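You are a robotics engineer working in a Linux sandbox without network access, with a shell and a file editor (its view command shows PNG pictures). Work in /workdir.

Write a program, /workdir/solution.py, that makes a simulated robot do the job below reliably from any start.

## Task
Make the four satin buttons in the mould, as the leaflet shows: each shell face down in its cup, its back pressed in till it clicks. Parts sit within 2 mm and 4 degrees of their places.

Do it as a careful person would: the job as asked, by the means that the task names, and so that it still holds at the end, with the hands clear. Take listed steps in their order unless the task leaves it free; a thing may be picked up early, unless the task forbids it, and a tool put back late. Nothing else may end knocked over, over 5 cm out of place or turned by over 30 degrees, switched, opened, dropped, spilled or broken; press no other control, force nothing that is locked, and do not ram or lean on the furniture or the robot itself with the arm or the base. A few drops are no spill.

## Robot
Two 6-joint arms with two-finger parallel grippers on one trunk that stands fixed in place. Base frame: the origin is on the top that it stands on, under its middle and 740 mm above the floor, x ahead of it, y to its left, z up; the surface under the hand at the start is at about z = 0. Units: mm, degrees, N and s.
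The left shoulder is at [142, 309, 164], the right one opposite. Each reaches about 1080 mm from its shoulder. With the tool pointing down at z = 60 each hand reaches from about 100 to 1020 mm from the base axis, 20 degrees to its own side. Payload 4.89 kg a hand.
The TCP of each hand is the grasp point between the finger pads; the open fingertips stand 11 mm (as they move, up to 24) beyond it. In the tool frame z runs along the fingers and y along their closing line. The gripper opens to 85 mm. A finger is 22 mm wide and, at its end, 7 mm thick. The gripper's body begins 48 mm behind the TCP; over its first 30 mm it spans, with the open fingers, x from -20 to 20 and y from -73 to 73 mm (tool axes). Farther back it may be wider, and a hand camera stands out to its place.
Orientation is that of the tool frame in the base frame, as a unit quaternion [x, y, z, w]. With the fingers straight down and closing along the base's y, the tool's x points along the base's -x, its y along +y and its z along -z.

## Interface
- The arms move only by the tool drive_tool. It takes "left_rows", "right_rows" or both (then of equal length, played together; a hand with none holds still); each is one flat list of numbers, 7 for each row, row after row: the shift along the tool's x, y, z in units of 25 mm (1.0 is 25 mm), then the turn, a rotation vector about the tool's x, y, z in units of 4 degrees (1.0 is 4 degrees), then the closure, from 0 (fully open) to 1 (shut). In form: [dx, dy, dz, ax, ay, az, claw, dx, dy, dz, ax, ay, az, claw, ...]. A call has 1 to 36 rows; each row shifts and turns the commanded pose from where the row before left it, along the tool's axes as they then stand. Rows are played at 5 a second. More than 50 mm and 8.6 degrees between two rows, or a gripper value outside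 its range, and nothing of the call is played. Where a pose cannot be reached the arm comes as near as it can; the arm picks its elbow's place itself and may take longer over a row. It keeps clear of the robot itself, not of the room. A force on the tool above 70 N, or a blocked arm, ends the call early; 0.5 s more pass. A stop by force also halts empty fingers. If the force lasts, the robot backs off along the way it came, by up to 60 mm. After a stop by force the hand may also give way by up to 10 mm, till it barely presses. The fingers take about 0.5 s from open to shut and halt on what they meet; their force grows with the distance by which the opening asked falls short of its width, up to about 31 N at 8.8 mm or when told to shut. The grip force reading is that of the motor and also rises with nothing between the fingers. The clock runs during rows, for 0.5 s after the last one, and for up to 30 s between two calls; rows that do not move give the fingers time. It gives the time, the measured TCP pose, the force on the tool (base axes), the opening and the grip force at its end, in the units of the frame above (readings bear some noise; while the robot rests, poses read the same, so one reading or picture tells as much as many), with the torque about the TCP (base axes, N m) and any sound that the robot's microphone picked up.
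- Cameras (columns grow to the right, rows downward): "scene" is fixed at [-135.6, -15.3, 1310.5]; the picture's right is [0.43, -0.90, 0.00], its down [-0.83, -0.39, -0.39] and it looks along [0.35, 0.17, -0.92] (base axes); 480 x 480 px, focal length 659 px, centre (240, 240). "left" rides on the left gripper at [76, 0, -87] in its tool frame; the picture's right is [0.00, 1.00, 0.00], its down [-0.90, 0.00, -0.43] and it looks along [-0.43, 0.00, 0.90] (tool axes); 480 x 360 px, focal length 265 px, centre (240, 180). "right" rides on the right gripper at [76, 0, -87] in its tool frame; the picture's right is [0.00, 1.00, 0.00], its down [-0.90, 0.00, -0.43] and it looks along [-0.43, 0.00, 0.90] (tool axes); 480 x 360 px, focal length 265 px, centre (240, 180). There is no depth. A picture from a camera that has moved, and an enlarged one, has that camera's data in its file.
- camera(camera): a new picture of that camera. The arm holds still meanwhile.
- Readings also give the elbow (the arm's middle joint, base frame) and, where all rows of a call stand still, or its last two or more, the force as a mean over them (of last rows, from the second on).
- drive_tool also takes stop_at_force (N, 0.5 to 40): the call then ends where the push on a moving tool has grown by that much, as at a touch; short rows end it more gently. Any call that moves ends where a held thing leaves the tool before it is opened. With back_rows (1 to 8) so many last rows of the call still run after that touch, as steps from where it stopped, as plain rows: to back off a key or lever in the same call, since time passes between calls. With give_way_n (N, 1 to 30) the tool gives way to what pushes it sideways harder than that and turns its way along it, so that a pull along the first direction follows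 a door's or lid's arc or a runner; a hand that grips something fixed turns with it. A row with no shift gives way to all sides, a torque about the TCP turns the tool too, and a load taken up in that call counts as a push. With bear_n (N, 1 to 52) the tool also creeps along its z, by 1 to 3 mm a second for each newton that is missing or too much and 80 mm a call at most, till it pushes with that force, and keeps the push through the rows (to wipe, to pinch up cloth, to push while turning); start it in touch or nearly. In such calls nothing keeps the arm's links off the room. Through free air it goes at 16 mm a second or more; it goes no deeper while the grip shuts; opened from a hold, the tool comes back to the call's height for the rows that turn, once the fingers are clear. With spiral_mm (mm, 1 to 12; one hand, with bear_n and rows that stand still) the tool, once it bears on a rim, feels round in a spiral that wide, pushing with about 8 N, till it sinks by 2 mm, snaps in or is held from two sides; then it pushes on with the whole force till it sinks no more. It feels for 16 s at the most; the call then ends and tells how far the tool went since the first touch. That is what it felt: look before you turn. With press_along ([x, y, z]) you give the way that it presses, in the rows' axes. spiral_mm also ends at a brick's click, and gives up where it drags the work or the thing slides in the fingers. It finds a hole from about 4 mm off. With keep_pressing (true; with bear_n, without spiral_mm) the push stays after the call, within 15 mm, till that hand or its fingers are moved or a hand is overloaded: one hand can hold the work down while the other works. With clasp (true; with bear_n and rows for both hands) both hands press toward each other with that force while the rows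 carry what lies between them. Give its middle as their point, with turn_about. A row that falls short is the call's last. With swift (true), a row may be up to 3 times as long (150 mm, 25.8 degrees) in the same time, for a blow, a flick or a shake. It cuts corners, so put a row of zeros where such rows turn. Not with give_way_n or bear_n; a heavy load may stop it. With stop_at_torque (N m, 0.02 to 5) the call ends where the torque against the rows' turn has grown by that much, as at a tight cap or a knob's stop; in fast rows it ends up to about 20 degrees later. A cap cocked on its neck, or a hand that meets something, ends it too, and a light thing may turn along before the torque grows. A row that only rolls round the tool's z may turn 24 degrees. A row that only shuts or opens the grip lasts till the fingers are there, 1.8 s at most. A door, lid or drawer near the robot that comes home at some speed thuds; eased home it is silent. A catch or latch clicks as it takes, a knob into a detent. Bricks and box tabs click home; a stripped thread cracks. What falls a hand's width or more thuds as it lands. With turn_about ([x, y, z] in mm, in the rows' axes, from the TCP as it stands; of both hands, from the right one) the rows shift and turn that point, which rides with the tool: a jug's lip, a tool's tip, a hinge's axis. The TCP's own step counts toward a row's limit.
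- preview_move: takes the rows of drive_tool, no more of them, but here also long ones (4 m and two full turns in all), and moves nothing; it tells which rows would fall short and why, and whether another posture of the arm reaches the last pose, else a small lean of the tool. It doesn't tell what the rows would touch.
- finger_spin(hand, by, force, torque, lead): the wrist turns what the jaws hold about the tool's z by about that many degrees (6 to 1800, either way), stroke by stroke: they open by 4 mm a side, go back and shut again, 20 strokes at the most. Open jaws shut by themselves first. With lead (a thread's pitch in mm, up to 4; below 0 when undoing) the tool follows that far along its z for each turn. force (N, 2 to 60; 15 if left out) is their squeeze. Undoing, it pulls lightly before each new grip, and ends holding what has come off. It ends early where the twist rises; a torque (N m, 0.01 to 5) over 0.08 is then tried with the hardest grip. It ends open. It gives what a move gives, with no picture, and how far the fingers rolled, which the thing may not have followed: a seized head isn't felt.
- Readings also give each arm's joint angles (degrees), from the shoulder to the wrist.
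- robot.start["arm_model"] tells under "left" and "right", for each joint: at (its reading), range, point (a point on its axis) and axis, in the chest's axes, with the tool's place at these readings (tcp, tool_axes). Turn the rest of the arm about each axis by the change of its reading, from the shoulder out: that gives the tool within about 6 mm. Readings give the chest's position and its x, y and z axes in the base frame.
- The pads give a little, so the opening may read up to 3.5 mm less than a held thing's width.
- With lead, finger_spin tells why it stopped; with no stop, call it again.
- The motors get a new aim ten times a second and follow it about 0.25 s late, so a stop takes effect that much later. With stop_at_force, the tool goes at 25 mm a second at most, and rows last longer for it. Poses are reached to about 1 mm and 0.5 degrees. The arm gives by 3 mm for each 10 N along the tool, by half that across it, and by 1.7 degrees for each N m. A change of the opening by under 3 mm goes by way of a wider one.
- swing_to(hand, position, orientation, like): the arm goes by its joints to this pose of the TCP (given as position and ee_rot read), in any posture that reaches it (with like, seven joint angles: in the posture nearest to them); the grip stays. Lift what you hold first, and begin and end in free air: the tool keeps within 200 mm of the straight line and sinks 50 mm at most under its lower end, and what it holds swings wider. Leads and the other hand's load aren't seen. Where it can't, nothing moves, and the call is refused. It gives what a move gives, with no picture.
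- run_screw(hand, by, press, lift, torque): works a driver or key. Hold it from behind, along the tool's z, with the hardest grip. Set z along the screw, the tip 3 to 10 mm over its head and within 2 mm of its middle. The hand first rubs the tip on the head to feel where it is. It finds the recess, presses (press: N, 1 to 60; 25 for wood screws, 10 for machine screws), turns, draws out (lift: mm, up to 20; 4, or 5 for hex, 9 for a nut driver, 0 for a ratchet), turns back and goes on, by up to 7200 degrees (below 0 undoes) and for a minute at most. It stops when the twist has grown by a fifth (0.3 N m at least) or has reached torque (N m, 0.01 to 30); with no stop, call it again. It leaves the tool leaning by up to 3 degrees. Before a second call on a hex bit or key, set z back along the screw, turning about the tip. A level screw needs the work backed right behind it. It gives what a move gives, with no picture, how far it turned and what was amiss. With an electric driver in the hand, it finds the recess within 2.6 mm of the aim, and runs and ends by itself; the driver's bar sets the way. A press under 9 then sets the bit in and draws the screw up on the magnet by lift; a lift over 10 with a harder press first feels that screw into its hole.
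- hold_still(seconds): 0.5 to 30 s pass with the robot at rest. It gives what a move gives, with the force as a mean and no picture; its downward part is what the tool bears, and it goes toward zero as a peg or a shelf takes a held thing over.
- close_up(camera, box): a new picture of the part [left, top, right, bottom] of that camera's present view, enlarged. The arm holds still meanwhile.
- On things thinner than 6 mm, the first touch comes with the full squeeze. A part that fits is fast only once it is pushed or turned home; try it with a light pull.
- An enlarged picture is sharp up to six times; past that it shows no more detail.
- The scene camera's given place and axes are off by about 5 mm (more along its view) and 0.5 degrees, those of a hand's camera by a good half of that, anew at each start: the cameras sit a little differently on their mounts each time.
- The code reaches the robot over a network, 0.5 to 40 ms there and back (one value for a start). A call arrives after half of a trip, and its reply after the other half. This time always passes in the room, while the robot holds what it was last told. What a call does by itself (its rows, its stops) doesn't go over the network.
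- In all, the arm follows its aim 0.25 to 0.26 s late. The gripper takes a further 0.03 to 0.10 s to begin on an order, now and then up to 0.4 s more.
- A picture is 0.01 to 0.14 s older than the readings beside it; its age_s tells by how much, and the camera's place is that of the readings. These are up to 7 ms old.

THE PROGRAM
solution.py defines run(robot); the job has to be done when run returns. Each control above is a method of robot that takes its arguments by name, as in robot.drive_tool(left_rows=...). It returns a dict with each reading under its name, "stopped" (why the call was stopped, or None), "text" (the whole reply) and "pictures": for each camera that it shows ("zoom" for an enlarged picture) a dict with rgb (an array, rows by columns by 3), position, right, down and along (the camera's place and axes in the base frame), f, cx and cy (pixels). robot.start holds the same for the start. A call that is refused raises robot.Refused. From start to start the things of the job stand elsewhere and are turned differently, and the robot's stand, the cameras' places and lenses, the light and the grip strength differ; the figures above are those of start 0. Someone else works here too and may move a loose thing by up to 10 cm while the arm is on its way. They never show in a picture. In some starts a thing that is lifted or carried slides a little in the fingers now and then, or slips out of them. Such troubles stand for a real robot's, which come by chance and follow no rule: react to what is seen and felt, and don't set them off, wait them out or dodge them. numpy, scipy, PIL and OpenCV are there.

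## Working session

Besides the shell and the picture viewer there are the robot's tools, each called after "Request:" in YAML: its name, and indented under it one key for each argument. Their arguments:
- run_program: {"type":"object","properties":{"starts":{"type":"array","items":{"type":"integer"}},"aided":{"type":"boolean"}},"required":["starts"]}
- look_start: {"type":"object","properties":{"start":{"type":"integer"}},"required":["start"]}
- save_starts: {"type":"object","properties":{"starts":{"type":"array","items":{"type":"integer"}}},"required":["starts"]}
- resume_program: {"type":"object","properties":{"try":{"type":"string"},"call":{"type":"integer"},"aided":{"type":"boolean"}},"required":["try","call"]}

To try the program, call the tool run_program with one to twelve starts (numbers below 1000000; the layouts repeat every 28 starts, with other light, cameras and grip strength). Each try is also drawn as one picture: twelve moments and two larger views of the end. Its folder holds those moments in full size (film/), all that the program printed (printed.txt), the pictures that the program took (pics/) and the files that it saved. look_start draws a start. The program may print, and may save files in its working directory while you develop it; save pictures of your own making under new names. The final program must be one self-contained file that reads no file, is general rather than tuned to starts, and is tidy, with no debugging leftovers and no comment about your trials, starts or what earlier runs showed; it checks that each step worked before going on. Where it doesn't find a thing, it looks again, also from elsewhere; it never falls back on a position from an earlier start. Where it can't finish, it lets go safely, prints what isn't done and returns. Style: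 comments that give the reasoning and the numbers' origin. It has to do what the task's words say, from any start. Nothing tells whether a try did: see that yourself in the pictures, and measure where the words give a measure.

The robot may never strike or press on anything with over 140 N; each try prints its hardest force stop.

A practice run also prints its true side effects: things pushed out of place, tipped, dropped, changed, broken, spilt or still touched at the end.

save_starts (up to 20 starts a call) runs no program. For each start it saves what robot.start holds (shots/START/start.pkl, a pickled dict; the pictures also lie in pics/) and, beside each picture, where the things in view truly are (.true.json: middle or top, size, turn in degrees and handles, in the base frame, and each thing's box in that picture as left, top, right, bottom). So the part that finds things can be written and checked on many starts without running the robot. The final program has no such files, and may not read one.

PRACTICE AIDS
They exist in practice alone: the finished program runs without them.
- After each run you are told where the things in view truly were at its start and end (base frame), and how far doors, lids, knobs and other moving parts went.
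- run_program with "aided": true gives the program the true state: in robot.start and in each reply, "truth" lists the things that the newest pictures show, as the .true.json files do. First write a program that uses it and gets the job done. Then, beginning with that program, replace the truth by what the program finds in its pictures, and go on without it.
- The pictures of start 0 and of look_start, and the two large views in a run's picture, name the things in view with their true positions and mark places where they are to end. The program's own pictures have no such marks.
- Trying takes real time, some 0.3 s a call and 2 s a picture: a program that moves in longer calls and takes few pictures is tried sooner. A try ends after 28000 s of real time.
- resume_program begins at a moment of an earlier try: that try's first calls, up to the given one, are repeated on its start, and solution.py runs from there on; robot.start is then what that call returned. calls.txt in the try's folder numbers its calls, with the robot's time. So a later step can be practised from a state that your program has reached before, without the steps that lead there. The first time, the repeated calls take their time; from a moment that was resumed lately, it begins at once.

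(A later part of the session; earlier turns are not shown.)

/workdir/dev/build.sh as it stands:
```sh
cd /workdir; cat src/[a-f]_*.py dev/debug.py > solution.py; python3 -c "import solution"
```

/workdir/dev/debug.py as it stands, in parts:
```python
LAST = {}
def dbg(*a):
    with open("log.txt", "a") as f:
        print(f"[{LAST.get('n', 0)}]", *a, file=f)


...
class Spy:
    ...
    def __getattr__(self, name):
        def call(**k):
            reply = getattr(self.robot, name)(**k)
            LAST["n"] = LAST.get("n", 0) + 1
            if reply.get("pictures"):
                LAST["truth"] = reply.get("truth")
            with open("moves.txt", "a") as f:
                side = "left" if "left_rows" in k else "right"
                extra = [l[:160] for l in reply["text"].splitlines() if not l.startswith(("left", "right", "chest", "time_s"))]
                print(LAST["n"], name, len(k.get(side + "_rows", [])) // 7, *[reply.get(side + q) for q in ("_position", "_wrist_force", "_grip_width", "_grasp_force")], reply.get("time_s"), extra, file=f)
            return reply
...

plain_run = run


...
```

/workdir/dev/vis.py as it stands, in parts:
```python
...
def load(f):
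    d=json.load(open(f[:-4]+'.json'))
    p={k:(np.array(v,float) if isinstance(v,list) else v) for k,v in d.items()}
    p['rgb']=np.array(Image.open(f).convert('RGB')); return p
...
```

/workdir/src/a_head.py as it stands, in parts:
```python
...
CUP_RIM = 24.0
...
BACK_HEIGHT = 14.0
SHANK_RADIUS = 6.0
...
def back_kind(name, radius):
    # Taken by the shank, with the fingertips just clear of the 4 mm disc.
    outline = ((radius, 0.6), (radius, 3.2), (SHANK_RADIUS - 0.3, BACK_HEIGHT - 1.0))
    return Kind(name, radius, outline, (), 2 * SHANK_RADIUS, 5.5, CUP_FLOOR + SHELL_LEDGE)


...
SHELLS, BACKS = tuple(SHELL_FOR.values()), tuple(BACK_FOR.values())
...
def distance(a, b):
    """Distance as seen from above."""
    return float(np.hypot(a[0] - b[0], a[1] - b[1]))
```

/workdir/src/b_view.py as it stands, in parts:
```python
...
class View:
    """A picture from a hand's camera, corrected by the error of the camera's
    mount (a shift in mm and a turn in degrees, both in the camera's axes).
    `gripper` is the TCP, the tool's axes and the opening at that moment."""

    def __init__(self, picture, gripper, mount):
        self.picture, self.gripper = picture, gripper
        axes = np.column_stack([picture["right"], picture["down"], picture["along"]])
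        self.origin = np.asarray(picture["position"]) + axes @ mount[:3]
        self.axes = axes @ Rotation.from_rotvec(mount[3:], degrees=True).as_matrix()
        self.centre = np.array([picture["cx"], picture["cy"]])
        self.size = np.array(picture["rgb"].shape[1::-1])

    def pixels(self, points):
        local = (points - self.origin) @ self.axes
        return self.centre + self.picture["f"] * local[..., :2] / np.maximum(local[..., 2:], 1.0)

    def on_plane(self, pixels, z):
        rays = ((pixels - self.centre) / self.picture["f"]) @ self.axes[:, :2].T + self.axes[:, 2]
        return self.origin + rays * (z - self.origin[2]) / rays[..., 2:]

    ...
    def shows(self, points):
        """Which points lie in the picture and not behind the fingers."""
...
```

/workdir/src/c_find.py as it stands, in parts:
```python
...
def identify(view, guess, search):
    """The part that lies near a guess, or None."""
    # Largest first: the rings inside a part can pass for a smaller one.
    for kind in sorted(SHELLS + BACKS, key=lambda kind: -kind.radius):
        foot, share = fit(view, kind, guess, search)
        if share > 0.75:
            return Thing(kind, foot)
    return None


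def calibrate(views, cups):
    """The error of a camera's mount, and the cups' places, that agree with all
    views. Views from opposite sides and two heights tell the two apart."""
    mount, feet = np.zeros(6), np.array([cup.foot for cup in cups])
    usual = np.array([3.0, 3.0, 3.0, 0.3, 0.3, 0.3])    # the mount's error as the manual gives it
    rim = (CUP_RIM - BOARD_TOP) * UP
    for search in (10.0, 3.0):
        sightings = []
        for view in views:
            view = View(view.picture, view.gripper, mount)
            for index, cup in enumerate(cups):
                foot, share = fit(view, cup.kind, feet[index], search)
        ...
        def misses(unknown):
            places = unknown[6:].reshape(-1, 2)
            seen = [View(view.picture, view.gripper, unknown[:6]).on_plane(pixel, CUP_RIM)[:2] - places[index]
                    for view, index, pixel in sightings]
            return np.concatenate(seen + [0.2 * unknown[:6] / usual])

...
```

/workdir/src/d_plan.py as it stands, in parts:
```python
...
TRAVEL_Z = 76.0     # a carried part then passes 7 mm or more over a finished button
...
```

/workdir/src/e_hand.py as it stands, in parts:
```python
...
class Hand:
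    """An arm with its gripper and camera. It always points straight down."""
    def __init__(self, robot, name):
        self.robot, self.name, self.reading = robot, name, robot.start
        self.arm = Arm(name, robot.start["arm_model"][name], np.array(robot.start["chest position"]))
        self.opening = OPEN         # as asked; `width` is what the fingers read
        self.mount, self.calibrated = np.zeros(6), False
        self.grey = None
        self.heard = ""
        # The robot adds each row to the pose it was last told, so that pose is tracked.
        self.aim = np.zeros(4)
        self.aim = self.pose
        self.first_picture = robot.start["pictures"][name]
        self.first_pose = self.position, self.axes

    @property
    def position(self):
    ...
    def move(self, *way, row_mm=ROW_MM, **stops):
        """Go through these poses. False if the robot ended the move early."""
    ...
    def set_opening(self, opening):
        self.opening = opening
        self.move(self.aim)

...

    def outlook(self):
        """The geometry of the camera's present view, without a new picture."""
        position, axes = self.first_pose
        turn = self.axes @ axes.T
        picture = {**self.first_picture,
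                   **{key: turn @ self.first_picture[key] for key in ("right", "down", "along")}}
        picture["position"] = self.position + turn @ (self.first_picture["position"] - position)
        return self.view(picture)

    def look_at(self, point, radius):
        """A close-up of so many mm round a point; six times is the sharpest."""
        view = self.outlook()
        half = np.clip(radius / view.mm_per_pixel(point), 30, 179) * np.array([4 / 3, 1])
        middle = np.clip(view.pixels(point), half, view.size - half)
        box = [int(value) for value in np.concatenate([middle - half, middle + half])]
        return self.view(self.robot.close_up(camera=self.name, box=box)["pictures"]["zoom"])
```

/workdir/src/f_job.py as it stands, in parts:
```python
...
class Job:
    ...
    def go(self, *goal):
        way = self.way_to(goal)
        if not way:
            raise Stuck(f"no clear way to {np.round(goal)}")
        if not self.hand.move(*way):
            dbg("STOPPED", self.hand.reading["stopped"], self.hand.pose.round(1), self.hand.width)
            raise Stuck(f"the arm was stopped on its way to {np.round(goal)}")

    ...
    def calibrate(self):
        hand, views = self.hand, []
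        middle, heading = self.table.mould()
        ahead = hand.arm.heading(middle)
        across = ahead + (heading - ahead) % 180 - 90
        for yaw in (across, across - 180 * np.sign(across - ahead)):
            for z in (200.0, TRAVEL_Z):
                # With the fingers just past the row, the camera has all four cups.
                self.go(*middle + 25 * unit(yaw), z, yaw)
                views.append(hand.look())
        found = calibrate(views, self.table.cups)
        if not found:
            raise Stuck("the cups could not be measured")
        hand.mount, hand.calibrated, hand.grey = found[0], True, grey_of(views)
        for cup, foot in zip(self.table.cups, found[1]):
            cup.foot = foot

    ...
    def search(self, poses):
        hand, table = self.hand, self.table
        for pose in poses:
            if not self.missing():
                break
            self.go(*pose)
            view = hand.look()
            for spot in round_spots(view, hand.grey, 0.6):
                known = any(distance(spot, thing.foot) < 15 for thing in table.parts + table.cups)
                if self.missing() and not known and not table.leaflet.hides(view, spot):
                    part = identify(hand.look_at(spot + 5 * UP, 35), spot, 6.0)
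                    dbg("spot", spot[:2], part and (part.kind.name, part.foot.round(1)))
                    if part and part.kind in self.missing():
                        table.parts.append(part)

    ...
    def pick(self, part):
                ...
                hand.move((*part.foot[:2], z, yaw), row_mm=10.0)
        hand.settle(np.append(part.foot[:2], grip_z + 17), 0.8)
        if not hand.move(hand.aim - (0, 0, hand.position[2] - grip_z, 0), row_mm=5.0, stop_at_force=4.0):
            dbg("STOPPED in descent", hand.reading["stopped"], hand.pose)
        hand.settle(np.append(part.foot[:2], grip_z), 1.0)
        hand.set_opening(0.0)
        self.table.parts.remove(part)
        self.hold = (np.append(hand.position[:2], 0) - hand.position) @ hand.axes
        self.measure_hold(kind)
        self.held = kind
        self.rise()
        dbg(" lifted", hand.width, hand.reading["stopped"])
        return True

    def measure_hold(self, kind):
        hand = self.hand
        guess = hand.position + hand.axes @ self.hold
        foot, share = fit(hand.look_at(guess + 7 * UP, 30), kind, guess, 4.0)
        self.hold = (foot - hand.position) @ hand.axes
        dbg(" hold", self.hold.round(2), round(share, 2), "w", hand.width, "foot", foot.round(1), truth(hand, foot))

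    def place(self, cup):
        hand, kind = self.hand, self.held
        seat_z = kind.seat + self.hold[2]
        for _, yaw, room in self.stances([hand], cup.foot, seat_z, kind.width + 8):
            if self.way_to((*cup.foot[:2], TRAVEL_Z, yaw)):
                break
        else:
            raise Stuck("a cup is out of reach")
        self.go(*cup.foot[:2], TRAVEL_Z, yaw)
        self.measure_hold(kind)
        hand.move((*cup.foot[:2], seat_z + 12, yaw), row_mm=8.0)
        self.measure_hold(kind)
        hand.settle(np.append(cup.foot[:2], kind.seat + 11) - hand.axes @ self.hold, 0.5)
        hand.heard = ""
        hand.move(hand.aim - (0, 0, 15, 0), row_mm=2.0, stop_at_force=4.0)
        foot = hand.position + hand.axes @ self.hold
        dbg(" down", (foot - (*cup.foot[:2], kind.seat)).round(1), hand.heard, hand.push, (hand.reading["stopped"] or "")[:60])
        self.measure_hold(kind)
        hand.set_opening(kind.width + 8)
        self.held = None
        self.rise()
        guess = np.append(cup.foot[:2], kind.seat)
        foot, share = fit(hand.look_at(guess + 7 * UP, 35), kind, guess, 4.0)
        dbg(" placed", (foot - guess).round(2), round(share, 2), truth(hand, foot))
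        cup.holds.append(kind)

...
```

View /workdir/view/s.png

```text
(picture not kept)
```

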